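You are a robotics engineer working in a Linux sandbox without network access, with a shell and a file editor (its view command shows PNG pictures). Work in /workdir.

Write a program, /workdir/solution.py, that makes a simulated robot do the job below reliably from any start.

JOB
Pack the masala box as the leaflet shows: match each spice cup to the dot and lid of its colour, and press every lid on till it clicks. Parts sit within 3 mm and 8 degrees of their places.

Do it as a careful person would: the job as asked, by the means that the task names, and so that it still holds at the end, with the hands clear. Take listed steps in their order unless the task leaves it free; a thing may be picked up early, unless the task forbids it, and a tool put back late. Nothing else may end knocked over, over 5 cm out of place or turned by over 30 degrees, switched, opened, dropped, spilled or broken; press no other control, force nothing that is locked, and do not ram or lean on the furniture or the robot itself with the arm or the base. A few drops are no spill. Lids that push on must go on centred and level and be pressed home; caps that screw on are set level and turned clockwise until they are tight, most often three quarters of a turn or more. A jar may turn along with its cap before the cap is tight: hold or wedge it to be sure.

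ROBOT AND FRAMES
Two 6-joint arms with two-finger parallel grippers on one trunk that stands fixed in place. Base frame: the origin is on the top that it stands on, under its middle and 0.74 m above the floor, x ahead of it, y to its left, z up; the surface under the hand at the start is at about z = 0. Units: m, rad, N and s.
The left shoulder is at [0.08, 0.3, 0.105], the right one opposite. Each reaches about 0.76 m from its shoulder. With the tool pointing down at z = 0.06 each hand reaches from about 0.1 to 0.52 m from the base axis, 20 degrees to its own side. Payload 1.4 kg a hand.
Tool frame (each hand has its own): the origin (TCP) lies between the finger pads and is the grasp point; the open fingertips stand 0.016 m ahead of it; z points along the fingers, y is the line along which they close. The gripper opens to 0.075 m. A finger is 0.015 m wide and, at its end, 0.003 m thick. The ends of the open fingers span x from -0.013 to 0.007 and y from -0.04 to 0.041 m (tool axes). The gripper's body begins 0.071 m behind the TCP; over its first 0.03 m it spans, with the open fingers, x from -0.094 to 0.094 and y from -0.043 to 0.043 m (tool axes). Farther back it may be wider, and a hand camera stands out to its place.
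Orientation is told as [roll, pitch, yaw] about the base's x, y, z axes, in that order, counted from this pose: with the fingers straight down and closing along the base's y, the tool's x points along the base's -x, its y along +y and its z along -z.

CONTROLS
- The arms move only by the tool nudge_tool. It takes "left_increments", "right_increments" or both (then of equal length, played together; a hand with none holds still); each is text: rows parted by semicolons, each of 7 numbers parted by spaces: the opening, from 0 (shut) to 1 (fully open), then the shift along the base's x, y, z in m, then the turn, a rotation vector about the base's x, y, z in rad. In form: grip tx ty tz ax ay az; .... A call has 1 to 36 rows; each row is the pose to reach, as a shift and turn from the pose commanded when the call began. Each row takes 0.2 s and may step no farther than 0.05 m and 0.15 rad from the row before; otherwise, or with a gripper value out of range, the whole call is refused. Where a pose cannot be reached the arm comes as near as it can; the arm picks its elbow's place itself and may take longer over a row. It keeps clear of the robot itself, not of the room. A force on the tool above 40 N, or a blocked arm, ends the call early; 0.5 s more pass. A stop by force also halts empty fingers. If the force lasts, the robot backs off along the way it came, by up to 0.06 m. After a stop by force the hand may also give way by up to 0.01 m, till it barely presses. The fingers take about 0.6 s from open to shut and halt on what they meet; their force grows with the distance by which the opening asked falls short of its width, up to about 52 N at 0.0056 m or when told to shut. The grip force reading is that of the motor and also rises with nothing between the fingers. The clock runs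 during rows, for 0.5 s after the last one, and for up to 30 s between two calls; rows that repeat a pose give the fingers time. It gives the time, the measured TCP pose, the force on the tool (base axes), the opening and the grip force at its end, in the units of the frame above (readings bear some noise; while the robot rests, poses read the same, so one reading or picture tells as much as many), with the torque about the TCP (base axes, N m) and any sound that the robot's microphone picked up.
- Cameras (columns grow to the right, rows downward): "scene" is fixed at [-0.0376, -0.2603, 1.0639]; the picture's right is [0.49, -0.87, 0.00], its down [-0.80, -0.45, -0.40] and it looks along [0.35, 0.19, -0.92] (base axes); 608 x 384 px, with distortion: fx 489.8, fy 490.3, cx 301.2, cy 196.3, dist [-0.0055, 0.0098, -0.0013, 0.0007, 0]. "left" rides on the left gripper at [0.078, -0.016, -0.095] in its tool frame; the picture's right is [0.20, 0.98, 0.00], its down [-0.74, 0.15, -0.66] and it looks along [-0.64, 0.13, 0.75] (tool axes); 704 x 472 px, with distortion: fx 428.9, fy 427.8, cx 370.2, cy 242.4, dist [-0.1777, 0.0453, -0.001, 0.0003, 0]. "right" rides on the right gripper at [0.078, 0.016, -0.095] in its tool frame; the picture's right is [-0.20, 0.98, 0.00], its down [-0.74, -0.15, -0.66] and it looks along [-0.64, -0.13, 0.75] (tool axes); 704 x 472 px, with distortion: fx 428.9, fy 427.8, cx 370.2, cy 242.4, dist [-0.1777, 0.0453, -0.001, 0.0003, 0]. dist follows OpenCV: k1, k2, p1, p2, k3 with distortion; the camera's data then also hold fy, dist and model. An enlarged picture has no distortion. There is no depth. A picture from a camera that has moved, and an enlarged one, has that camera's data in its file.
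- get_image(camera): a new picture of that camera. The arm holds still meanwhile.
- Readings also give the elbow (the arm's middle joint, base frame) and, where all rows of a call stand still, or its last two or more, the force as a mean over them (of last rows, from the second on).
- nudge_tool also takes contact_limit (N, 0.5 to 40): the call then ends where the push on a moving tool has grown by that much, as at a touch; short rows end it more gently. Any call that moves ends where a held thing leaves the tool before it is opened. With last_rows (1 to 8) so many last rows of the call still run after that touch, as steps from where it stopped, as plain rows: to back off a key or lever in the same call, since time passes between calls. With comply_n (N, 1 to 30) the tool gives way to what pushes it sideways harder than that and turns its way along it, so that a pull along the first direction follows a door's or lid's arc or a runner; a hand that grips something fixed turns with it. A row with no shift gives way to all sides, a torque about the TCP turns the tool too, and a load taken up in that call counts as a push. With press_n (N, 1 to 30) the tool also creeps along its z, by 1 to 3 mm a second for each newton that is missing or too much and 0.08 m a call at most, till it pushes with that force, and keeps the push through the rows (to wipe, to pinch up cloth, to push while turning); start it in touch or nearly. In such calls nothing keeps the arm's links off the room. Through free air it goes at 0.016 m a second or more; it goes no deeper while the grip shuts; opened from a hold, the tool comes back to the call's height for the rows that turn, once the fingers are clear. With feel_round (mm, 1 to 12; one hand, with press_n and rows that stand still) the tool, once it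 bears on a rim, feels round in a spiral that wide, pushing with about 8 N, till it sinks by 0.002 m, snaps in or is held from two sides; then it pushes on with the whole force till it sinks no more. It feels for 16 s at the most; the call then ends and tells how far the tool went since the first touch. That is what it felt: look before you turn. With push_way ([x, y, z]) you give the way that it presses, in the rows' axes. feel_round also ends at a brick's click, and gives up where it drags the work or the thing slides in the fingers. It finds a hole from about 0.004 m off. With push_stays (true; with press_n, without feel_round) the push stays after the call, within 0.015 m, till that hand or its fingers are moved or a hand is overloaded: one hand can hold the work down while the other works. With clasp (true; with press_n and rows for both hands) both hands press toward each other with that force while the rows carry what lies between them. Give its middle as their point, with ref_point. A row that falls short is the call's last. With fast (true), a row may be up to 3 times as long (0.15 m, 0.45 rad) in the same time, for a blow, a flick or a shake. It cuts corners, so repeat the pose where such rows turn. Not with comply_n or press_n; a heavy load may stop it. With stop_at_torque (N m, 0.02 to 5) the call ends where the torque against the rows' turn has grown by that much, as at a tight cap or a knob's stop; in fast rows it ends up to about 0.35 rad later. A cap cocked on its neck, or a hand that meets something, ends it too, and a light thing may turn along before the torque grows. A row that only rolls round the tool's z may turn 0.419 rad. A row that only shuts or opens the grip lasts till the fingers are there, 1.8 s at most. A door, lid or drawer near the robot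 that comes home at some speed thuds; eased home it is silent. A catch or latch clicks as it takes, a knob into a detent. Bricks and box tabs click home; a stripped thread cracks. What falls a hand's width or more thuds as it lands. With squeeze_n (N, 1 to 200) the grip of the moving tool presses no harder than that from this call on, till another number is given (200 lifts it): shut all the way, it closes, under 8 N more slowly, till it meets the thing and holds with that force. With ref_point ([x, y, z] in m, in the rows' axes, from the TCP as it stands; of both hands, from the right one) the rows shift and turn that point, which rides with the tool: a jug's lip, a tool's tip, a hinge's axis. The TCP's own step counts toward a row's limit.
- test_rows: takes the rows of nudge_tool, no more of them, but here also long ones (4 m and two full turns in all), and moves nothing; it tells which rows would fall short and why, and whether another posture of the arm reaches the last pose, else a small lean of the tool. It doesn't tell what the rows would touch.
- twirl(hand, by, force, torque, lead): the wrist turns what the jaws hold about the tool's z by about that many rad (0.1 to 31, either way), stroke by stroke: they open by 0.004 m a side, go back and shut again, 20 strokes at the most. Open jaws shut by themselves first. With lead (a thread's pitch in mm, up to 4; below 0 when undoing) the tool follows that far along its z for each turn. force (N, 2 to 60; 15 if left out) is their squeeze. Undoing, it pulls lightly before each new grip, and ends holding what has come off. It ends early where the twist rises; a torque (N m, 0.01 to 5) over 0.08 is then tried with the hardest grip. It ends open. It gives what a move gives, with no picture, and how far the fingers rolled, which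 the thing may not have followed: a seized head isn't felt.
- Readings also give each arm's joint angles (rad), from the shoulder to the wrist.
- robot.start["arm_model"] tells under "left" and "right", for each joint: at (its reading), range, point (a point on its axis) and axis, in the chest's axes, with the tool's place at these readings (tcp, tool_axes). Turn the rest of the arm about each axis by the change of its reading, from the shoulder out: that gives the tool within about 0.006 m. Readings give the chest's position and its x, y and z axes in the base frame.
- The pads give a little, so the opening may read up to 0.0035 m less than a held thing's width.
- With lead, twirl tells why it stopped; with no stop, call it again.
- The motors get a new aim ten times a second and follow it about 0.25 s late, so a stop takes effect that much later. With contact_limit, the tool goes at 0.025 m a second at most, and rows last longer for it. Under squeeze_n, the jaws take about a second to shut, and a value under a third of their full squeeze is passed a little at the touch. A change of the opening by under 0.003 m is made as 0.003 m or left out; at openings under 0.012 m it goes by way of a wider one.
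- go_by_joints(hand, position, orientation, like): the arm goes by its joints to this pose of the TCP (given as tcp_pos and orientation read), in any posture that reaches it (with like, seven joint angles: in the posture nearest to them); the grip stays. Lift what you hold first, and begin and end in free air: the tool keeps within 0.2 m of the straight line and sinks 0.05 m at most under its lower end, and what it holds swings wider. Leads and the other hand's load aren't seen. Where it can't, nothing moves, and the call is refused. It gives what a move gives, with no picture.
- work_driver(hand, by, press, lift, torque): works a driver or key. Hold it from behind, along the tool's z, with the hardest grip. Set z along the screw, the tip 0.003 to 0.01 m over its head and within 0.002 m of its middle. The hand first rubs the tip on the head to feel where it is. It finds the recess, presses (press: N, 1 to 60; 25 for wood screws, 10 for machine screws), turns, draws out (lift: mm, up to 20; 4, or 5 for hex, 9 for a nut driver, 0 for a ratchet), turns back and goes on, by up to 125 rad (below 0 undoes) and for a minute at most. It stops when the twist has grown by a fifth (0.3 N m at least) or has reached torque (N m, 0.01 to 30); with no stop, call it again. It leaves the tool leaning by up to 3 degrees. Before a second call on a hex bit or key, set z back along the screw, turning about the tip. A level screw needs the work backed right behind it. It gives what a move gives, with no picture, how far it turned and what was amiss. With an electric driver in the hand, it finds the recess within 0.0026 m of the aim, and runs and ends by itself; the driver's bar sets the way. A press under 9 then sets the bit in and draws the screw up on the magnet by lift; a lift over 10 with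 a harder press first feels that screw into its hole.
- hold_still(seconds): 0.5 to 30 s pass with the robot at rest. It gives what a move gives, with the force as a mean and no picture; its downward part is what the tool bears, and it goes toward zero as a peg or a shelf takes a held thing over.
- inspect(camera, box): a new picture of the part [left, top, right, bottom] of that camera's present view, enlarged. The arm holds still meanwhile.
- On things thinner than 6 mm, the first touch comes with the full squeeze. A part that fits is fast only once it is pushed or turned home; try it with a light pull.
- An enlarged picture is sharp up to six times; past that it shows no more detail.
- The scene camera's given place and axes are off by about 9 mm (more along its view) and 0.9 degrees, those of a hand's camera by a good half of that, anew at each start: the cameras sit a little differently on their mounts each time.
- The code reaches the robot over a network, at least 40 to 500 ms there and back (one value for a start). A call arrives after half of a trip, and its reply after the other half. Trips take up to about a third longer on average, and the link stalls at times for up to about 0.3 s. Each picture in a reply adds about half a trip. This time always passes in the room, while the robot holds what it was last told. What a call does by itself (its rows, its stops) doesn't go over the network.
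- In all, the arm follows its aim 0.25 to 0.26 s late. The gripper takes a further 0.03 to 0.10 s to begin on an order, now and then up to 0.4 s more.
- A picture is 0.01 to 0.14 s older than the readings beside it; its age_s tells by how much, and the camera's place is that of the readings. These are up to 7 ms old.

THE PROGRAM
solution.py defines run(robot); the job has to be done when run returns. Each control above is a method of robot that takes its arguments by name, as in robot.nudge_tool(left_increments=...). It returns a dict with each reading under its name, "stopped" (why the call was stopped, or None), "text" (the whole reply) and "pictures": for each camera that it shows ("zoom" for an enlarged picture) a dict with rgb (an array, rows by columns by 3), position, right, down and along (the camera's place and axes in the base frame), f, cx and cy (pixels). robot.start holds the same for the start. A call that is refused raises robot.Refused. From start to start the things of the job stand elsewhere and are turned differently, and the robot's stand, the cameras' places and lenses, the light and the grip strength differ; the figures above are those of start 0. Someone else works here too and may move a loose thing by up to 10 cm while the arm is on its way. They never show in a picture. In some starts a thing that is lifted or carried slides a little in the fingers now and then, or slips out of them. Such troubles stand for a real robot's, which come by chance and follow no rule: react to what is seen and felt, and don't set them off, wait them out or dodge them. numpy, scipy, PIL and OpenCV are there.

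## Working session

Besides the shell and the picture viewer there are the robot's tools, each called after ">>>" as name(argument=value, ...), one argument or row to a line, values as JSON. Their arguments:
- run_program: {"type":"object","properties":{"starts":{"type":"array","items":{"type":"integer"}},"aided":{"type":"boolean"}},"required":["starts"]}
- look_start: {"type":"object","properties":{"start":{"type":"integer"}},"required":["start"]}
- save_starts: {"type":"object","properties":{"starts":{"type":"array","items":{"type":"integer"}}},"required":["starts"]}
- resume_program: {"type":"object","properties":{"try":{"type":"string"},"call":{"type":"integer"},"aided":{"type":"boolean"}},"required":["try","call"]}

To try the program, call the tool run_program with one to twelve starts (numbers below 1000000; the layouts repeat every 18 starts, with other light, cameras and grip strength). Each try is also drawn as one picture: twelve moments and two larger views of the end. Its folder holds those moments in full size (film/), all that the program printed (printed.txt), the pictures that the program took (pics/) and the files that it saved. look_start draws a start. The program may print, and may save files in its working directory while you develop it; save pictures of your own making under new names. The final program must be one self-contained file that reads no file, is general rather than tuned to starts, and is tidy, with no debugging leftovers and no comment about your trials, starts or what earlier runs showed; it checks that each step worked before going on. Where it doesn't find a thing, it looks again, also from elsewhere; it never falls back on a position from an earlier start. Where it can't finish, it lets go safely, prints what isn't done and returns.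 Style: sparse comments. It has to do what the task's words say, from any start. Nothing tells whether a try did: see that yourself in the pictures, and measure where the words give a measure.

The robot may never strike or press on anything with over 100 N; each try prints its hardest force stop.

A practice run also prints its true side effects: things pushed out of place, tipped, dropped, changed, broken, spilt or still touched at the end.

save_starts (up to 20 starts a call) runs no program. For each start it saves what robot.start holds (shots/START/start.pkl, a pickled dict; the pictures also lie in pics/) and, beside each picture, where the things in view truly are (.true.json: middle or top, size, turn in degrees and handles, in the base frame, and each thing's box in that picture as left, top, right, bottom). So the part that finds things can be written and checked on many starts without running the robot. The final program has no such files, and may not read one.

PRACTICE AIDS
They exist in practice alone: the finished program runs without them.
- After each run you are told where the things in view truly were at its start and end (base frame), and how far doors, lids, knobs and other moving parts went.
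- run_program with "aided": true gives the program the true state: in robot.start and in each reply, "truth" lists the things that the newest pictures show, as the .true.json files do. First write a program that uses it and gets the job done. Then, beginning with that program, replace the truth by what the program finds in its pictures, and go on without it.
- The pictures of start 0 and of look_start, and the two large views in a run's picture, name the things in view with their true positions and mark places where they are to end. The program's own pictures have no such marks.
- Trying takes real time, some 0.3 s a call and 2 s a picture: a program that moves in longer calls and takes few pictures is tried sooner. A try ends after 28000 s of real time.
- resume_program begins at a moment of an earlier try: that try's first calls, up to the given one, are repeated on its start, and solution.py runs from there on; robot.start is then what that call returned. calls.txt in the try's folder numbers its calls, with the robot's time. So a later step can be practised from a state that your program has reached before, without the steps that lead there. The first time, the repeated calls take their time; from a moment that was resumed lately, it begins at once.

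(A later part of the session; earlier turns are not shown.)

```bash
cd /workdir && cat src/e_find.py src/f_space.py
```

```text
# ---------------------------------------------------------------- finding things

Outline = namedtuple('Outline', 'pts px normal colour trust seen')
Fit = namedtuple('Fit', 'T quality seen proof info', defaults=(0.0, 0.0, 0.0, None))
NOTHING = np.zeros((0, 11))
GREY, WOOD, TABLE = np.array([[0.04, 0.11], [0.24, 0.28], [-0.11, 0.11]])
SURFACES = [(len(PAINTS), BOARD), (len(PAINTS) + 1, 0.0)]


def ramp(x, zero, one):
    return np.clip((x - zero) / (one - zero), 0, 1)


def find_grey(views):
    """A camera's colour cast, from the wood of the board."""
    ratios = np.vstack([v.tones[::4, ::4, 1:].reshape(-1, 2) for v in views])
    wood = GREY + WOOD
    for width in (0.1, 0.07, 0.05, 0.04):
        w = np.exp(-0.5 * (norm(ratios - wood) / width) ** 2) + 1e-12
        wood = w @ ratios / w.sum()
    return wood - WOOD


def classify(view, grey):
    """Per pixel, the odds of each part colour and of bare board or table."""
    light, ratios = view.tones[..., 0], view.tones[..., 1:] - np.float32(grey)
    strength = np.hypot(ratios[..., 0], ratios[..., 1])
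    hue = np.degrees(np.arctan2(ratios[..., 1], ratios[..., 0]))

    def vivid(middle, width, weak, full):
        return ramp(abs((hue - middle + 180) % 360 - 180), width + 6, width - 6) * ramp(strength, weak, full)

    def near(centre, radius):
        return ramp(np.hypot(ratios[..., 0] - centre[0], ratios[..., 1] - centre[1]), 1.3 * radius, 0.7 * radius)

    bare = [near(WOOD, 0.11), near(TABLE, 0.08)]
    ground = np.maximum(*bare) * (1 - view.hand_mask)
    sums = cv2.resize(np.dstack([ground * light, ground]), None, fx=0.125, fy=0.125, interpolation=cv2.INTER_AREA)
    sums = cv2.GaussianBlur(sums, (0, 0), 6) + 0.1 * sums.mean((0, 1)) + 1e-4 * np.array([np.median(light), 1])
    light = light - cv2.resize(sums[..., 0] / sums[..., 1], tuple(view.size))
    ground = ground * ramp(light, -0.7, -0.45)
    plain = ramp(strength, 0.4, 0.27) * (1 - ground)
    odds = {'yellow': vivid(83, 15, 0.3, 0.55), 'orange': vivid(50, 17, 0.45, 0.62), 'red': vivid(4, 22, 0.2, 0.4),
            'green': vivid(132, 32, 0.25, 0.42), 'blue': vivid(235, 45, 0.12, 0.28),
            'teak': vivid(49, 13, 0.4, 0.52) * ramp(strength, 0.95, 0.78),
            'white': plain * ramp(light, -0.35, 0.0), 'black': plain * ramp(light, -0.1, -0.4)}
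    view.odds = np.array([odds[c] for c in PAINTS] + [np.minimum(b, ground) for b in bare], np.float32)


def outline(view, shape, T, others=NOTHING, spacing=5.0):
    """A shape's edge points that are in sight, with their pixels, outward normals and inner colours."""
    eye = apply(inv(T), view.eye)
    rows = []
    for ring in shape.rings:
        centre = np.array([*ring.centre, ring.z])
        to_eye = eye - centre
        if ring.side * to_eye[2] < 0:
            continue
        density = view.f[0] / max(norm(to_eye), 0.05) / spacing
        a = np.linspace(0, 2 * np.pi, int(np.clip(6.3 * ring.radius * density, 12, 240)), endpoint=False)
        if ring.form == 'flanks':
            off = norm(to_eye[:2])
            count = int(ring.height * density * off / norm(to_eye)) if off > ring.radius else 0
            turn = np.arccos(min(1.0, ring.radius / max(off, 1e-9)))
            out = np.repeat([rz(s * turn) @ unit(to_eye * [1, 1, 0]) for s in (1, -1)], count, 0)
            rise = np.tile(np.linspace(0, ring.height, count + 2)[1:-1], 2)
            pts, along = centre + ring.radius * out + rise[:, None] * UP, UP + 0 * out
        elif ring.form == 'oval':
            out, size = np.c_[0 * a, np.cos(a), np.sin(a)], np.array([0, ring.radius, ring.height])
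            pts, along = centre + size * out, unit(size * np.cross([1, 0, 0], out))
        else:
            out = np.c_[np.cos(a), np.sin(a), 0 * a]
            if ring.form in ('near', 'far'):
                out = out[(out @ to_eye > ring.radius) == (ring.form == 'near')]
            grazed = unit(to_eye[2] * out - (out @ to_eye - ring.radius)[:, None] * UP)
            pts, along = centre + ring.radius * out + ring.height * grazed, np.cross(UP, out)
            out = -out if ring.form == 'hole' else out
        colour = -1 if ring.colour is None else PAINTS.index(ring.colour)
        rows.append((pts, along, out, np.full(len(pts), colour), np.full(len(pts), ring.trust)))
    pts, along, out, colour, trust = (np.concatenate(column) for column in zip(*rows))
    pts, along, out = apply(T, pts), along @ T[:3, :3].T, out @ T[:3, :3].T
    own = ~hidden(pts, view.eye, solids(shape, T), -0.0012)
    ok = own & view.sees(pts) & ~hidden(pts, view.eye, others, 0.001)
    pts, px = pts[ok], view.project(pts[ok])
    normal = unit((view.project(pts + 1e-4 * along[ok]) - px)[:, ::-1] * [1, -1])
    normal *= np.sign(((view.project(pts + 1e-4 * out[ok]) - px) * normal).sum(1))[:, None]
    return Outline(pts, px, normal, colour[ok], trust[ok], ok.sum() / max(own.sum(), 1))


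def fit(view, shape, T, turn, slide, sigmas=(4, 3, 2, 1.5, 1.2), others=NOTHING, axes=np.eye(3)):
    """Fits a shape's edges; turn (rad) and slide (m) say how far it may be from T, about and along these axes."""
    prior = np.kron(np.eye(2), axes) / np.r_[np.broadcast_to(turn, 3), np.broadcast_to(slide, 3)]
    expected, prior = T, prior @ prior.T
    for sigma in sigmas:
        line = outline(view, shape, T, others)
        if len(line.pts) < 12:
            return Fit(T)
        gap, weight = find_edges(view, line.px, line.normal, sigma, line.colour)
        G = ((view.project(line.pts + 1e-5 * np.eye(3)[:, None]) - line.px) * line.normal).sum(-1).T / 1e-5
        J, x, off = np.c_[np.cross(line.pts - T[:3, 3], G), G], np.zeros(6), between(expected, T)
        for _ in range(5):
            w = line.trust * weight / (1 + ((gap - J @ x) / (0.5 * sigma)) ** 2) / sigma ** 2
            info = J.T @ (J * w[:, None])
            x = np.linalg.solve(info + prior, J.T @ (w * gap) - prior @ off)
        T = moved(T, x)
    support = weight * np.exp(-((gap - J @ x) / (1.5 / line.trust ** 0.25)) ** 2)
    proof = (support - 0.3).sum() * norm(T[:3, 3] - view.eye) / view.f[0] / 0.03
    return Fit(T, float(np.average(support, weights=line.trust)), line.seen, float(proof), info)


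def slide_match(view, shape, T, reach, others=NOTHING):
    """Slides a shape across the picture, at its own height, to where its colours and edges fit best."""
    line = outline(view, shape, T, others, 8.0)
    if len(line.pts) < 10:
        return 0.0, T
    mid, step = line.pts.mean(0), max(0.002, reach / 10)
    moves = grid(*[np.arange(-reach, reach + 1e-6, step)] * 2, [0])
    px = line.px + (view.project(mid + moves) - view.project(mid))[:, None]
    across = line.normal * max(1.5, 0.7 * step * view.f[0] / norm(mid - view.eye))
    change = norm(sample(view.tones, px + across) - sample(view.tones, px - across))
    score = change / (change + 0.3)
    for index in set(line.colour) - {-1}:
        m = line.colour == index
        inner, outer = (sample(view.odds[index], px[:, m] + s * 1.5 * across[m]) for s in (-1, 1))
        score[:, m] = 0.5 * score[:, m] * (1 + inner) + 0.5 * (inner - outer)
    score = np.average(score, 1, np.sqrt(line.trust))
    return float(score.max()), shift(*moves[score.argmax()]) @ T


def leans_all_round(angle, count):
    return [rot(angle * np.array([np.cos(a), np.sin(a), 0])) for a in np.arange(count) * 2 * np.pi / count]


def match_small(view, shape, p, others, guess=None, may_lie=False):
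    """The best pose of a cup or lid that shows near p. Which way round a cup lies is told only by a view of one end."""
    half = shift(0, 0, shape.drums[0].top / 2)

    def refine(T):
        return fit(view, shape, T, 0.15, (0.01, 0.01, 0.003), others=others)

    def merit(f):
        return f.proof - 0.1 * tilt(f.T) if f.seen else -9

    def slid(leans):
        return [slide_match(view, shape, pose(R, p) @ inv(half), 0.025, others) for R in leans]

    tries = slid([np.eye(3)]) + sorted(slid(leans_all_round(0.37, 8)), key=lambda t: -t[0])[:2]
    if guess is not None:
        tries.append(slide_match(view, shape, guess, 0.006, others))
    fits = [refine(T) for score, T in tries if score > 0.3]
    if may_lie:
        lying = [refine(T) for score, T in slid(leans_all_round(np.pi / 2, 16)) if score > 0.6]
        fits += [f for f in lying if abs(f.T[:3, 2] @ unit(view.eye - p)) > 0.25]
    best = max(fits, key=merit, default=Fit(shift(*p)))
    if best.quality > 0.3:
        nod = unit(np.cross(UP, p - view.eye))
        again = [moved(best.T @ half, np.r_[a * nod, 0, 0, 0]) @ inv(half) for a in (-0.16, 0.16)]
        best = max([best] + [refine(slide_match(view, shape, T, 0.004, others)[1]) for T in again], key=merit)
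    return best


def top_view(view, maps, low, high, z, step):
    """Maps laid onto a level plane, with the plane's points; zero where out of sight."""
    xs, ys = np.arange(low[0], high[0], step), np.arange(low[1], high[1], step)
    pts = grid(xs, ys, [z]).reshape(len(xs), len(ys), 3)
    px, ok = view.project(pts), view.sees(pts)
    return [sample(m, px) * ok for m in maps], pts


def spots(view, colour, low, high):
    """Places where a colour gathers over about a cup's width."""
    (flat,), pts = top_view(view, [view.odds[COLOURS.index(colour)]], low, high, 0.027, 0.004)
    blob = cv2.GaussianBlur(flat, (0, 0), 4.5) - 0.8 * cv2.GaussianBlur(flat, (0, 0), 12)
    peaks = (blob == cv2.dilate(blob, np.ones((9, 9)))) & (blob > 0.12)
    return pts[peaks][np.argsort(-blob[peaks])][:6]


def find_box(view, low, high, packed=()):
    """How many of the seats' colours show in their pattern, and the box's pose."""
    step, vivid = 0.004, [c for c in COLOURS if c != 'white']
    maps = {}
    for colour in vivid:
        z = BOARD + (0.04 if ('cup', colour) in packed else 0.004)
        (flat,), pts = top_view(view, [view.odds[PAINTS.index(colour)]], low - 0.07, high + 0.07, z, step)
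        maps[colour] = np.minimum(cv2.GaussianBlur(flat, (0, 0), 2.5) - 0.5 * cv2.GaussianBlur(flat, (0, 0), 8), 0.6)
    best = (0.0, np.eye(4))
    for yaw in np.radians(np.arange(0, 360, 6)):
        score = 0
        for colour in vivid:
            dx, dy, _ = rz(yaw) @ SEATS[colour] / step
            score = score + cv2.warpAffine(maps[colour], np.float32([[1, 0, -dy], [0, 1, -dx]]), flat.shape[::-1])
        if score.max() / 0.6 > best[0]:
            best = (score.max() / 0.6, pose(rz(yaw), [*pts.reshape(-1, 3)[score.argmax(), :2], BOARD]))
    return best


def disc(radius, step, inner=0.0):
    n = int(radius / step) + 1
    r = norm(grid(*[np.arange(-n, n + 1)] * 2)).reshape(2 * n + 1, -1) * step
    kernel = ((r <= radius) & (r >= inner)).astype(np.float32)
    return kernel / kernel.sum()


def cover_spots(view, low, high):
    """Places with a black knob in the middle of a bright band."""
    step, white, black = 0.004, view.odds[PAINTS.index('white')], view.odds[PAINTS.index('black')]
    (band,), pts = top_view(view, [white], low - 0.1, high + 0.1, BOARD + 0.035, step)
    (knob,), _ = top_view(view, [black], low - 0.1, high + 0.1, BOARD + 0.047, step)
    score = (cv2.filter2D(band, -1, disc(0.101, step, 0.088)) - 0.5 * cv2.filter2D(band, -1, disc(0.125, step, 0.11))
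             + 0.3 * (cv2.filter2D(knob, -1, disc(0.014, step)) - cv2.filter2D(knob, -1, disc(0.045, step, 0.03))))
    peaks = (score == cv2.dilate(score, np.ones((9, 9)))) & (score > 0.15)
    peaks &= ((pts[..., :2] > low) & (pts[..., :2] < high - [0.07, 0])).all(-1) & view.sees(pts)
    return pts[peaks][np.argsort(-score[peaks])][:3]


def match_cover(view, p, others=NOTHING):
    shape, half = shape_of('cover'), shift(0, 0, 0.035)
    leans = [np.eye(3)] + leans_all_round(0.1, 6)
    tries = [slide_match(view, shape, pose(R, [p[0], p[1], BOARD + 0.035 - k * 0.003]) @ inv(half), 0.016, others)
             for k, R in zip([0] + [1] * 6, leans)]
    fits = [fit(view, shape, T, 0.05, (0.01, 0.01, 0.003), (5, 4, 3, 2, 1.5, 1.2), others)
            for _, T in sorted(tries, key=lambda t: -t[0])[:3]]
    return max(fits, key=lambda f: f.proof)


def spoon_spots(view, low, high):
    """Places where the spoon's wood shows along a thin upright."""
    teak = view.odds[PAINTS.index('teak')]
    score = 0
    for z, width in ((0.011, 3.0), (0.035, 1.2), (0.05, 1.2), (0.08, 3.0)):
        (flat,), pts = top_view(view, [teak], low, high, BOARD + z, 0.002)
        score = score + cv2.GaussianBlur(flat, (0, 0), width) - cv2.GaussianBlur(flat, (0, 0), 4 * width)
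    peaks = (score == cv2.dilate(score, np.ones((15, 15)))) & (score > 0.4)
    return pts[peaks][np.argsort(-score[peaks])][:4]


def match_spoon(view, p, others=NOTHING):
    """The spoon in its stub, with x across its bowl; it faces the robot unless it is plainly turned."""
    spoon, stub = shape_of('spoon'), shape_of('stub')

    def refine(yaw):
        T = slide_match(view, joined(spoon, stub), pose(rz(yaw), [p[0], p[1], BOARD]), 0.012, others)[1]
        T = fit(view, joined(spoon, stub), T, (0.01, 0.01, 0.002), (0.01, 0.01, 0.001), (3, 2, 1.5, 1.2), others).T
        return fit(view, spoon, T, 1e-4, 1e-5, (1.2,), np.vstack([others, solids(stub, T)]))

    fits = [refine(yaw) for yaw in np.radians([0, 30, -30, 60, -60, 90])]
    return max(fits, key=lambda f: f.proof + 0.1 * (f is fits[0]))


def match_held(view, shape, tool, T, slide, others=NOTHING):
    """A part between the pads, where it may have swung about the line of the grip, or slid by about that much."""
    pivot = shift(*apply(inv(T) @ tool, PAD))
    shape = joined(Shape([], []), shape, -pivot[:3, 3])

    def refine(start, sigmas):
        return fit(view, shape, start, (0.02, 0.2, 0.02), (0.006, 0.001, slide), sigmas, others, tool[:3, :3])

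    best = refine(T @ pivot, (6, 4, 3, 2, 1.5, 1.2))
    if best.quality < 0.5:
        ways = grid(np.arange(-0.6, 0.61, 0.1), np.arange(-0.008, 0.0081, 0.004), np.arange(-slide, 0.0151, 0.003))
        tries = [moved(T @ pivot, np.r_[a * tool[:3, 1], tool[:3, :3] @ [x, 0, z]]) for a, x, z in ways]
        scores = [slide_match(view, shape, start, 0, others)[0] for start in tries]
        fits = [best] + [refine(tries[k], (5, 4, 3, 2, 1.5, 1.2)) for k in np.argsort(scores)[-4:]]
        best = max(fits, key=lambda f: f.proof + 0.05 * (f is best))
    return best._replace(T=best.T @ inv(pivot))


def match(view, name, p, others, guess=None, handled=False):
    if name[1]:
        return match_small(view, shape_of(*name), p, others, guess, handled and name[0] == 'cup')
    return match_cover(view, p, others) if name[0] == 'cover' else match_spoon(view, p, others)


# ---------------------------------------------------------------- room to move

TALL = 0.15


def hull(hand, width):
    """Balls (x, y, z, radius) that fill the hand."""
    balls = [[0.083, -0.016 * SIDE[hand], -0.11, 0.02], [0.045, 0, -0.11, 0.02], [-0.044, 0, -0.17, 0.045]]
    balls += [[x, y, -0.094, 0.023] for x in (-0.075, -0.035, 0.005) for y in (-0.023, 0.023)]
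    for z in (0.0147, 0.011, 0.007, 0.002, -0.004, -0.012, -0.022, -0.034, -0.048, -0.06):
        back, thick = (np.interp(-z, -FINGER[:, 0], FINGER[:, k]) for k in (1, 2))
        balls += [[x, s * (width + thick) / 2, z, thick / 2] for s in (1, -1)
                  for x in np.linspace(back + thick / 2, FINGER_FRONT - thick / 2, 5)]
    return np.array(balls)


def skin(kind, T):
    """Points (as balls) on the rim and underside of a part."""
    a = np.linspace(0, 2 * np.pi, 30, endpoint=False)
    out = np.c_[np.cos(a), np.sin(a), 0 * a]
    body = shape_of(kind).drums[0]
    pts = [k * body.radius * out for k in (0.3, 0.55, 0.8, 1)] + [body.radius * out + body.top * UP]
    return np.pad(apply(T, np.vstack(pts)), ((0, 0), (0, 1)))


def slab(top):
    return np.array([[0, 0, 0, 0, 0, 1, 2.0, -1, top, 0, 1]])


def fixtures(box):
    """The table, the robot's own feet and pole, and the leaflet that leans behind the box."""
    posts = [[x, y, 0, 0, 0, 1, r, 0, top, 0, 1] for x, y, r, top in
             [(0.06, 0.3, 0.06, 0.165), (0.06, -0.3, 0.06, 0.165), (0, 0, 0.035, 1.0), (0, 0, 0.07, 0.03)]]
    leaflet = [box[0, 3] + 0.183, box[1, 3], 0.135, *unit([1, 0, -0.52]), 0.24, 0, 0.02, 0, 1]
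    return np.vstack([slab(0.005), posts, leaflet])


def clearance(balls, T, S):
    """For each pose of the balls, their least distance from the solids."""
    centre = T[..., :3, 3].reshape(-1, 3)
    S = np.vstack([slab(-0.5), S[norm(S[:, None, :2] - centre[:, :2]).min(1) - S[:, 6] < 0.2]])
    pts = balls[:, :3] @ T[..., :3, :3].swapaxes(-1, -2) + T[..., None, :3, 3]
    z = pts @ S[:, 3:6].T - (S[:, :3] * S[:, 3:6]).sum(1)
    square = (pts ** 2).sum(-1)[..., None] - 2 * pts @ S[:, :3].T + (S[:, :3] ** 2).sum(1)
    side = np.sqrt(np.maximum(square - z * z, 0)) - S[:, 6]
    side = np.where((S[:, 9] > 0) & (S[:, 6] > 0.05), abs(side + 0.001) - 0.001, side)
    end = np.maximum(S[:, 7] - z, z - S[:, 8])
    gap = np.where((side > 0) & (end > 0), np.hypot(side, end), np.maximum(side, end))
    return (gap.min(-1) - balls[:, 3]).min(-1)


def to_polar(hand, T):
    """The wrist's reach and bearing, the tool's height, and its yaw (from that bearing), pitch and roll."""
    R = T[:3, :3] @ DOWN
    w = T[:3, 3] - R @ HAND - [0.06, 0.3 * SIDE[hand], 0]
    bearing = np.arctan2(w[1], w[0])
    return np.r_[norm(w[:2]), bearing, T[2, 3], Rotation.from_matrix(rz(-bearing) @ R).as_euler('ZYX')]


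def from_polar(hand, c):
    R = rz(c[1] + c[3]) @ ry(c[4]) @ rx(c[5])
    xy = rz(c[1])[:2, 0] * c[0] + (R @ HAND)[:2] + [0.06, 0.3 * SIDE[hand]]
    return pose(R @ DOWN, [*xy, c[2]])


def sweep(hand, a, b, step):
    """Poses from polar a (left out) to polar b, no more than step apart."""
    probe = [from_polar(hand, c) for c in np.linspace(a, b, 7)]
    moves = np.array([between(A, B) for A, B in zip(probe, probe[1:])])
    count = int(np.ceil(6 * max(norm(moves[:, 3:]).max() / step, norm(moves[:, :3]).max() / 0.11, 0.01)))
    return [from_polar(hand, c) for c in np.linspace(a, b, count + 1)[1:]]


def line(A, B, step, turn=0.11):
    x = between(A, B)
    count = int(np.ceil(max(norm(x[3:]) / step, norm(x[:3]) / turn, 0.01)))
    return [moved(A, x * k / count) for k in range(1, count + 1)]


def slimmed(S, balls, ends, margin):
    """The solids, with each tall post made just thin enough for the ends of a way to keep the margin from it."""
    S = S.copy()
    for k in np.flatnonzero(S[:, 8] > TALL):
        S[k, 6] -= max(margin + 0.002 - clearance(balls, ends, S[k:k + 1]).min(), 0)
    return S


def route(model, balls, A, B, S, margin):
    """Polar corners of the lowest way up from A, across and down to B, and by how much it falls short of the margin."""
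    hand, a, b = model.hand, to_polar(model.hand, A), to_polar(model.hand, B)

    def raised(c, level, ease, nods=(0,)):
        tries = [[c[0] + out, c[1], max(level, c[2]), c[3], c[4] - nod, c[5]]
                 for nod in nods for out in sorted(np.arange(-28, 13) * 0.005, key=abs)]
        T = np.array([from_polar(hand, t) for t in tries])
        free = clearance(balls, T, crowd[crowd[:, 8] > TALL]) > margin
        return np.array(tries[np.argmax(2 * (model.ease(T) > ease) + free)])

    def shortfall(way, solid, need):
        T = [T for start, end in zip(way, way[1:]) for T in sweep(hand, start, end, 0.012)]
        gap = clearance(balls, np.array([from_polar(hand, way[0])] + T), solid).min()
        return max(need - gap, 0.0) + (model.ease(np.array(T)).min() < 0)

    ends = np.array([A, B])
    need, ease = np.minimum(clearance(balls, ends, S) - 0.002, 0.01), np.minimum(model.ease(ends) - 0.001, 0.04)
    best = (None, np.inf)
    for posts, bends in product((S, slimmed(S, balls, ends, margin)), (0, 3)):
        crowd = np.vstack([posts, slab(BOARD + 0.04)])
        for level in np.arange(min(a[2], b[2]), 0.24, 0.008):
            up, over = raised(a, level, ease[0]), raised(b, level, ease[1])
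            via = [raised(c, level, 0.1, (0, 0.15, 0.3, 0.45)) for c in np.linspace(up, over, bends + 2)[1:-1]]
            way = [a, up, *via, over, b]
            short = shortfall(way[:2], S, need[0]) + shortfall(way[1:-1], crowd, margin) + shortfall(way[-2:], S, need[1])
            if short == 0:
                return way, short
            if short < best[1] - 0.001:
                best = (way, short)
    return best
```

```bash
cd /workdir && cat src/g_world.py src/h_arm.py
```

```text
# ---------------------------------------------------------------- what is known of the table

PARTS = [(kind, colour) for kind in ('cup', 'lid') for colour in COLOURS] + [('cover', None), ('spoon', None)]
MIDDLE = {'cup': 0.018, 'jar': 0.018, 'lid': 0.0046, 'cover': 0.035, 'spoon': 0.05}
Sighting = namedtuple('Sighting', 'name T proof sharpness')


def body_of(name):
    return joined(shape_of('spoon'), shape_of('stub')) if name[0] == 'spoon' else shape_of(*name)


def middle_of(name, T):
    return apply(T, MIDDLE[name[0]] * UP)


def overlap(a, b):
    reach = [shape_of(s.name[0]).drums[0].radius for s in (a, b)]
    return norm((middle_of(a.name, a.T) - middle_of(b.name, b.T))[:2]) < max(reach) + 0.2 * min(reach)


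class World:
    def __init__(self, box):
        self.box = box
        self.fixed = fixtures(box)
        self.low, self.high = box[:2, 3] - [0.35, 0.55], box[:2, 3] + [0.2, 0.55]
        self.surveyed = False
        self.packed, self.closed, self.play = set(), set(), {}
        self.sightings = []
        self.loose, self.last_seen, self.handled = {}, {}, set()
        self.cells = grid(*[np.arange(a, b, 0.005) for a, b in zip(self.low, self.high)])
        self.ground = 0.0

    def solids(self, without=None):
        loose = [solids(body_of(name), T) for name, T in self.loose.items() if name != without]
        inside = [solids(shape_of(*name), self.goal(name)) for name in self.packed if name != without]
        return np.vstack([self.fixed, solids(shape_of('box'), self.box), *loose, *inside])

    def obstacles(self, without=None):
        return np.vstack([self.solids(without), slab(0.005 if self.surveyed else TALLEST)])

    def goal(self, name, box=None):
        play = self.play.get(name[1], 0) if name[0] == 'lid' else 0
        return (self.box if box is None else box) @ shift(*place_of(name) + play)

    def see_play(self, view, box, others):
        """Notes how far each open cup stands from the middle of its seat."""
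        for name in self.packed:
            if name[0] == 'cup' and ('lid', name[1]) not in self.packed:
                seat = self.goal(name, box)
                found = fit(view, shape_of(*name), seat, 0.003, (0.002, 0.002, 0.0003),
                            others=np.vstack([self.solids(name), others]))
                if found.seen > 0.65 and found.quality > 0.45:
                    self.play[name[1]] = np.clip((inv(seat) @ found.T)[:3, 3], -0.002, 0.002) * [1, 1, 0]

    def leads(self, view):
        """Names and places that are worth a fit in this picture; a part that was handled may lie in or on the box."""
        area = (self.low, self.high)
        found = [((kind, c), p) for c in COLOURS if ('lid', c) not in self.packed for p in spots(view, c, *area)
                 for kind in (['jar'] if c in self.closed else ['cup', 'lid'])]
        found += [(('cover', None), p) for p in cover_spots(view, *area)]
        found += [(('spoon', None), np.r_[p[:2], BOARD + MIDDLE['spoon']]) for p in spoon_spots(view, *area)]
        for name, p in found:
            for foot in (0, 0.008, 0.04) if name in self.handled else (0,):
                q = view.level(p, BOARD + foot + MIDDLE[name[0]])
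                if name not in self.packed and (norm(q[:2] - self.box[:2, 3]) < 0.11) == (foot > 0):
                    yield name, q

    def credible(self, name, f):
        """Whether a fit is good and leaves the part clear of what else is there."""
        point, middle = np.zeros((1, 4)), shift(*middle_of(name, f.T))
        if name[1] and norm((middle - self.box)[:2, 3]) < 0.1:
            inside = [solids(shape_of(*other), self.goal(other)) for other in self.packed]
            if f.proof < 0.2 or clearance(point, middle, np.vstack([NOTHING, *inside])) < -0.005:
                return False
        good = f.quality > (0.3 if name[0] == 'spoon' else 0.42) and f.seen > 0.35
        return good and clearance(point, middle, self.fixed[1:]) > 0.005

    def observe(self, view, reach, wanted=None):
        """Fits the loose parts within reach of a camera and updates the sightings; returns the wanted part's fit."""
        def in_range(p):
            return norm(p - view.eye) < reach and view.sees(p[None])[0] and not hidden(p[None], view.eye, self.fixed, 0)

        old = [s for s in self.sightings if in_range(middle_of(s.name, s.T))]
        tasks = [(s.name, middle_of(s.name, s.T), s) for s in old]
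        for name, p in self.leads(view):
            if in_range(p) and not any(name == other and norm(p - q) < 0.02 for other, q, _ in tasks):
                tasks.append((name, p, None))
        self.sightings = [s for s in self.sightings if not any(s is o for o in old)]
        S, fits = self.solids(), []
        for name, p, before in tasks:
            others = S[norm(S[:, :2] - p[:2]) > (0.07 if name[0] == 'cover' else 0.035)]
            f = match(view, name, p, others, before and before.T, name in self.handled)
            new = Sighting(name, f.T, f.proof, f.proof / norm(p - view.eye) ** 2)
            good = self.credible(name, f)
            if good and name == wanted:
                fits.append(f)
            if before and good and overlap(new, before):
                faded = before._replace(sharpness=0.7 * before.sharpness)
                sharper = max(new, faded, key=lambda s: s.sharpness)
                self.sightings.append(sharper._replace(proof=0.7 * before.proof + new.proof))
                continue
            if good:
                self.sightings.append(new)
            if before and outline(view, body_of(name), before.T, others).seen < 0.7:
                self.sightings.append(before)
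        self.resolve()
        self.map_ground(view)
        fits = [f for f in fits if wanted in self.loose and norm((f.T - self.loose[wanted])[:3, 3]) < 0.02]
        return max(fits, key=lambda f: f.proof, default=None)

    def resolve(self):
        """Of sightings that exclude each other, the best proven one counts."""
        chosen = []
        for s in sorted(self.sightings, key=lambda s: -s.proof):
            if s.name not in self.packed and not any(s.name == c.name or overlap(s, c) for c in chosen):
                chosen.append(s)
        self.loose = {s.name: s.T for s in chosen}
        self.last_seen.update({name: T[:3, 3] for name, T in self.loose.items()})

    def forget(self, name):
        gone = Sighting(name, self.loose[name], 0, 0) if name in self.loose else None
        self.sightings = [s for s in self.sightings if s.name != name and not (gone and overlap(s, gone))]
        self.resolve()

    def expect(self, name, T):
        self.forget(name)
        self.sightings.append(Sighting(name, T, 1.0, 0.0))
        self.resolve()

    def pack(self, name):
        self.forget(name)
        self.packed |= {('cup', name[1]), ('lid', name[1])} if name[0] == 'jar' else {name}

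    def unpack(self, name):
        """Counts a cup or jar as loose again, about where it belongs."""
        self.packed.discard(('cup', name[1]))
        if name[0] == 'jar':
            self.closed.add(name[1])
            self.forget(('lid', name[1]))
        self.handled.add(name)
        self.expect(name, self.goal(name))

    def map_ground(self, view):
        """Notes where the bare board and the bare table show."""
        maps = [top_view(view, [view.odds[k]], self.low, self.high, z, 0.005)[0][0] for k, z in SURFACES]
        self.ground = np.maximum(self.ground, maps)

    def still_free(self, view, spot, name, others):
        """Whether a part's spot looks bare; if not, it is struck off the map."""
        radius = shape_of(*name).drums[0].radius
        pts = spot[:3, 3] + radius * np.array([p for p in grid(*[np.linspace(-1, 1, 13)] * 2, [0]) if norm(p) <= 1])
        pts = pts[view.sees(pts) & ~hidden(pts, view.eye, np.vstack([self.solids(), others]), 0.004)]
        if len(pts) < 10 or sample(view.odds[len(PAINTS):].max(0), view.project(pts)).mean() > 0.6:
            return True
        self.ground[:, (norm(self.cells - spot[:2, 3]) < radius).reshape(self.ground.shape[1:])] = 0
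        return False

    def free_spots(self, name):
        """Level places where a part can stand with room around it."""
        radius, S = shape_of(name[0]).drums[0].radius, self.solids(name)
        S = S[(S[:, 8] > 0.006) & (S[:, 5] > 0.5)]
        room = (norm(self.cells[:, None] - S[:, :2]) - S[:, 6]).min(1) - radius
        found = []
        for seen, (_, z) in zip(self.ground, SURFACES):
            ok = (cv2.filter2D(seen, -1, disc(radius + 0.012, 0.005)).ravel() > 0.9) & (room > 0.012)
            found.append(np.c_[self.cells[ok], np.full(ok.sum(), z), room[ok]])
        return np.vstack(found)


# ---------------------------------------------------------------- moving an arm

class Mishap(Exception):
    """A step went wrong in a way that a fresh look may mend."""


Load = namedtuple('Load', 'name T')
Photo = namedtuple('Photo', 'picture joints width')
ROWS = 18


class Link:
    """The robot, with its latest readings."""

    def __init__(self, robot):
        self.robot, self.reply, self.clicks = robot, robot.start, 0

    def act(self, control, **arguments):
        try:
            self.reply = getattr(self.robot, control)(**arguments)
        except self.robot.Refused as refusal:
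            raise Mishap('a move was refused (%s)' % refusal) from refusal
        self.clicks += any(row.startswith('heard') and ('snap' in row or 'click' in row)
                           for row in self.reply['text'].splitlines())
        return self.reply

    def picture(self, camera):
        return self.robot.get_image(camera=camera)['pictures'][camera]


class Arm:
    def __init__(self, link, hand):
        self.link, self.hand = link, hand
        self.model, self.mount, self.grey = Model(hand), MOUNT[hand], GREY
        self.opening, self.load = OPEN, None
        # The reading that the present command stands for; the rows of a call count from it.
        self.aim = self.reading

    @property
    def reading(self):
        return read_pose(self.link.reply, self.hand)

    @property
    def joints(self):
        return ik(self.hand, self.reading)

    @property
    def T(self):
        return self.model.tool(self.joints)

    @property
    def width(self):
        return self.link.reply[self.hand + '_width']

    @property
    def lean(self):
        axis = self.load.T[:3, 2]
        return np.array([np.arctan2(-axis[0], -axis[2]), np.arcsin(axis[1])])

    def held(self):
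        return solids(shape_of(*self.load.name), self.T @ self.load.T) if self.load else NOTHING

    def balls(self):
        if self.load is None:
            return hull(self.hand, self.opening)
        return np.vstack([hull(self.hand, self.width), skin(self.load.name[0], self.load.T)])

    def aims(self, poses):
        """The readings at which the tool is truly in these poses."""
        aims = [fk(self.hand, self.model.joints(T)) for T in poses]
        if not np.isfinite(aims).all():
            raise Mishap('a pose is out of reach')
        return aims

    def rows(self, aims):
        moves = [between(self.aim, T) for A, B in zip([self.aim] + aims, aims) for T in line(A, B, 0.048, 0.125)]
        text = '; '.join(' '.join('%.5f' % v for v in (self.opening / OPEN, *x[3:], *x[:3])) for x in moves)
        return {self.hand + '_increments': text}

    def reaches(self, poses):
        return 'fall short' not in self.link.robot.test_rows(**self.rows(self.aims(poses)))['text']

    def send(self, aims, **options):
        """Plays rows and returns why they stopped, if they did. Half of a small miss is put down to chance."""
        stopped = self.link.act('nudge_tool', **self.rows(aims), **options)['stopped']
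        miss = between(aims[-1], self.reading)
        self.aim = moved(aims[-1], miss if stopped or norm(miss[3:]) > 0.004 else miss / 2)
        if self.load and not self.holds():
            raise Mishap('it slipped out of the fingers')
        return stopped

    def follow(self, poses):
        for first in range(0, len(poses), ROWS):
            stopped = self.send(self.aims(poses[first:first + ROWS]))
            if stopped:
                raise Mishap('the hand was %s' % stopped)

    def touch(self, T):
        """Bears down lightly, and returns the height that is left above a pose."""
        self.send([self.aim] * 8, press_n=5, push_way=[0, 0, -1])
        return self.T[2, 3] - T[2, 3]

    def press(self, force):
        """Pushes straight down, then takes most of the push off again."""
        if not self.send([self.aim] * 12, press_n=force, push_way=[0, 0, -1]):
            self.send([lifted(self.aim, 0.006), lifted(self.aim, 0.012)])

    def lower(self, T, force):
        """Goes down to a pose until something is felt, and returns the height that is left."""
        aims = self.aims(line(self.T, T, 0.003))
        while aims and not self.send(aims[:ROWS], contact_limit=force):
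            aims = aims[ROWS:]
        return self.T[2, 3] - T[2, 3]

    def holds(self):
        reply, grip = self.link.reply, GRIPS[self.load.name[0]]
        return self.width > 0.4 * grip.width and reply[self.hand + '_grasp_force'] > 3 and 'left the tool' not in reply['text']

    def glide(self, T, step=0.015):
        self.follow(line(self.T, T, step))

    def settle(self, T, point=np.zeros(3), within=0.0007, tries=3):
        """Corrects what friction and sag have left at a point (tool axes), and returns the distance that remains."""
        for tried in range(tries + 1):
            gap = norm(apply(self.T, point) - apply(T, point))
            if tried == tries or gap < within and norm(between(self.T, T)[:3]) < 0.015:
                return gap
            self.follow([T])

    def way_to(self, T, S, margin=0.022, land=True):
        """The poses of a free way to T, or to a pose above it; None if there is none."""
        corners, short = route(self.model, self.balls(), self.T, T, S, margin)
        if short > 0.7 * margin:
            return None
        poses = []
        for a, b in zip(corners, corners[1:] if land else corners[1:-1]):
            if norm(b - a) > 1e-6:
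                poses += poses[-1:] + sweep(self.hand, a, b, 0.03 if self.load else 0.04)
        return poses

    def travel(self, T, S, land=True):
        poses = self.way_to(T, S, land=land)
        if poses is None:
            raise Mishap('there is no free way')
        self.follow(poses)

    def grip(self, opening, **options):
        self.opening = opening
        self.send([self.aim] * 2, **options)

    def snap(self):
        return self.develop(Photo(self.link.picture(self.hand), self.joints, self.width))

    def develop(self, photo):
        view = View(photo.picture)
        view.photo, view.T = photo, self.model.tool(photo.joints) @ self.mount
        view.mask_fingers(self.mount, photo.width)
        classify(view, self.grey)
        return view

    def viewpoint(self, target, S, distance, slant, turn):
        """The cost and pose of a free view of the target from about this distance and slant, turned by about turn."""
        ray = self.mount[:3, :3] @ unit([0, -0.17, 1])
        ways = grid(np.arange(-1.75, 1.8, 0.25), np.arange(-0.4, 0.65, 0.1), [0.7, 0.85, 1, 1.15, 1.4, 1.7])
        R = np.array([tool_axes(heading(self.hand, target) + yaw, pitch) for yaw, pitch, _ in ways])
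        T = np.tile(np.eye(4), (len(ways), 1, 1))
        T[:, :3, :3], T[:, :3, 3] = R, target - (R @ ray) * distance * ways[:, 2:] - R @ self.mount[:3, 3]
        cost = abs(np.arccos(-(R @ ray)[:, 2]) - slant) + 1.5 * abs(ways[:, 2] - 1) + 0.5 * abs(ways[:, 0] - turn)
        order = [k for k, ease in zip(np.argsort(cost), self.model.ease(T[np.argsort(cost)])) if ease > 0.1]
        balls = hull(self.hand, OPEN)
        return next(((cost[k], T[k]) for k in order if clearance(balls, T[k], S) > 0.025), (np.inf, None))

    def outlooks(self, cells, S):
        """Free poses high over the table, and how well each shows each point of a grid."""
        ways = grid(np.arange(0.14, 0.45, 0.06), np.arange(-1.2, 1.3, 0.2), [0.15, 0.19], np.arange(-1.5, 1.6, 0.5),
                    [-0.3, 0, 0.3], [0])
        poses = np.array([from_polar(self.hand, c) for c in ways])
        poses = poses[self.model.ease(poses) > 0.1]
        poses = poses[clearance(hull(self.hand, OPEN), poses, S) > 0.025]
        view, screens = View(self.link.robot.start['pictures'][self.hand]), S[(S[:, 6] > 0.05) & (S[:, 6] < 1)]
        view.mask_fingers(self.mount, OPEN)
        pts, shown = cells.reshape(-1, 3), []
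        for T in poses:
            view.T = T @ self.mount
            sharp = view.sees(pts) * ramp(norm(pts - view.eye), 0.5, 0.33)
            sharp[sharp > 0] *= ~hidden(pts[sharp > 0], view.eye, screens, 0)
            shown.append(cv2.erode(sharp.reshape(cells.shape[:2]), np.ones((3, 3))).ravel())
        return poses, np.array(shown)

    def rest_pose(self):
        side = SIDE[self.hand]
        return pose(tool_axes(0.7 * side, 0.15), [0.26, 0.47 * side, 0.17])
```

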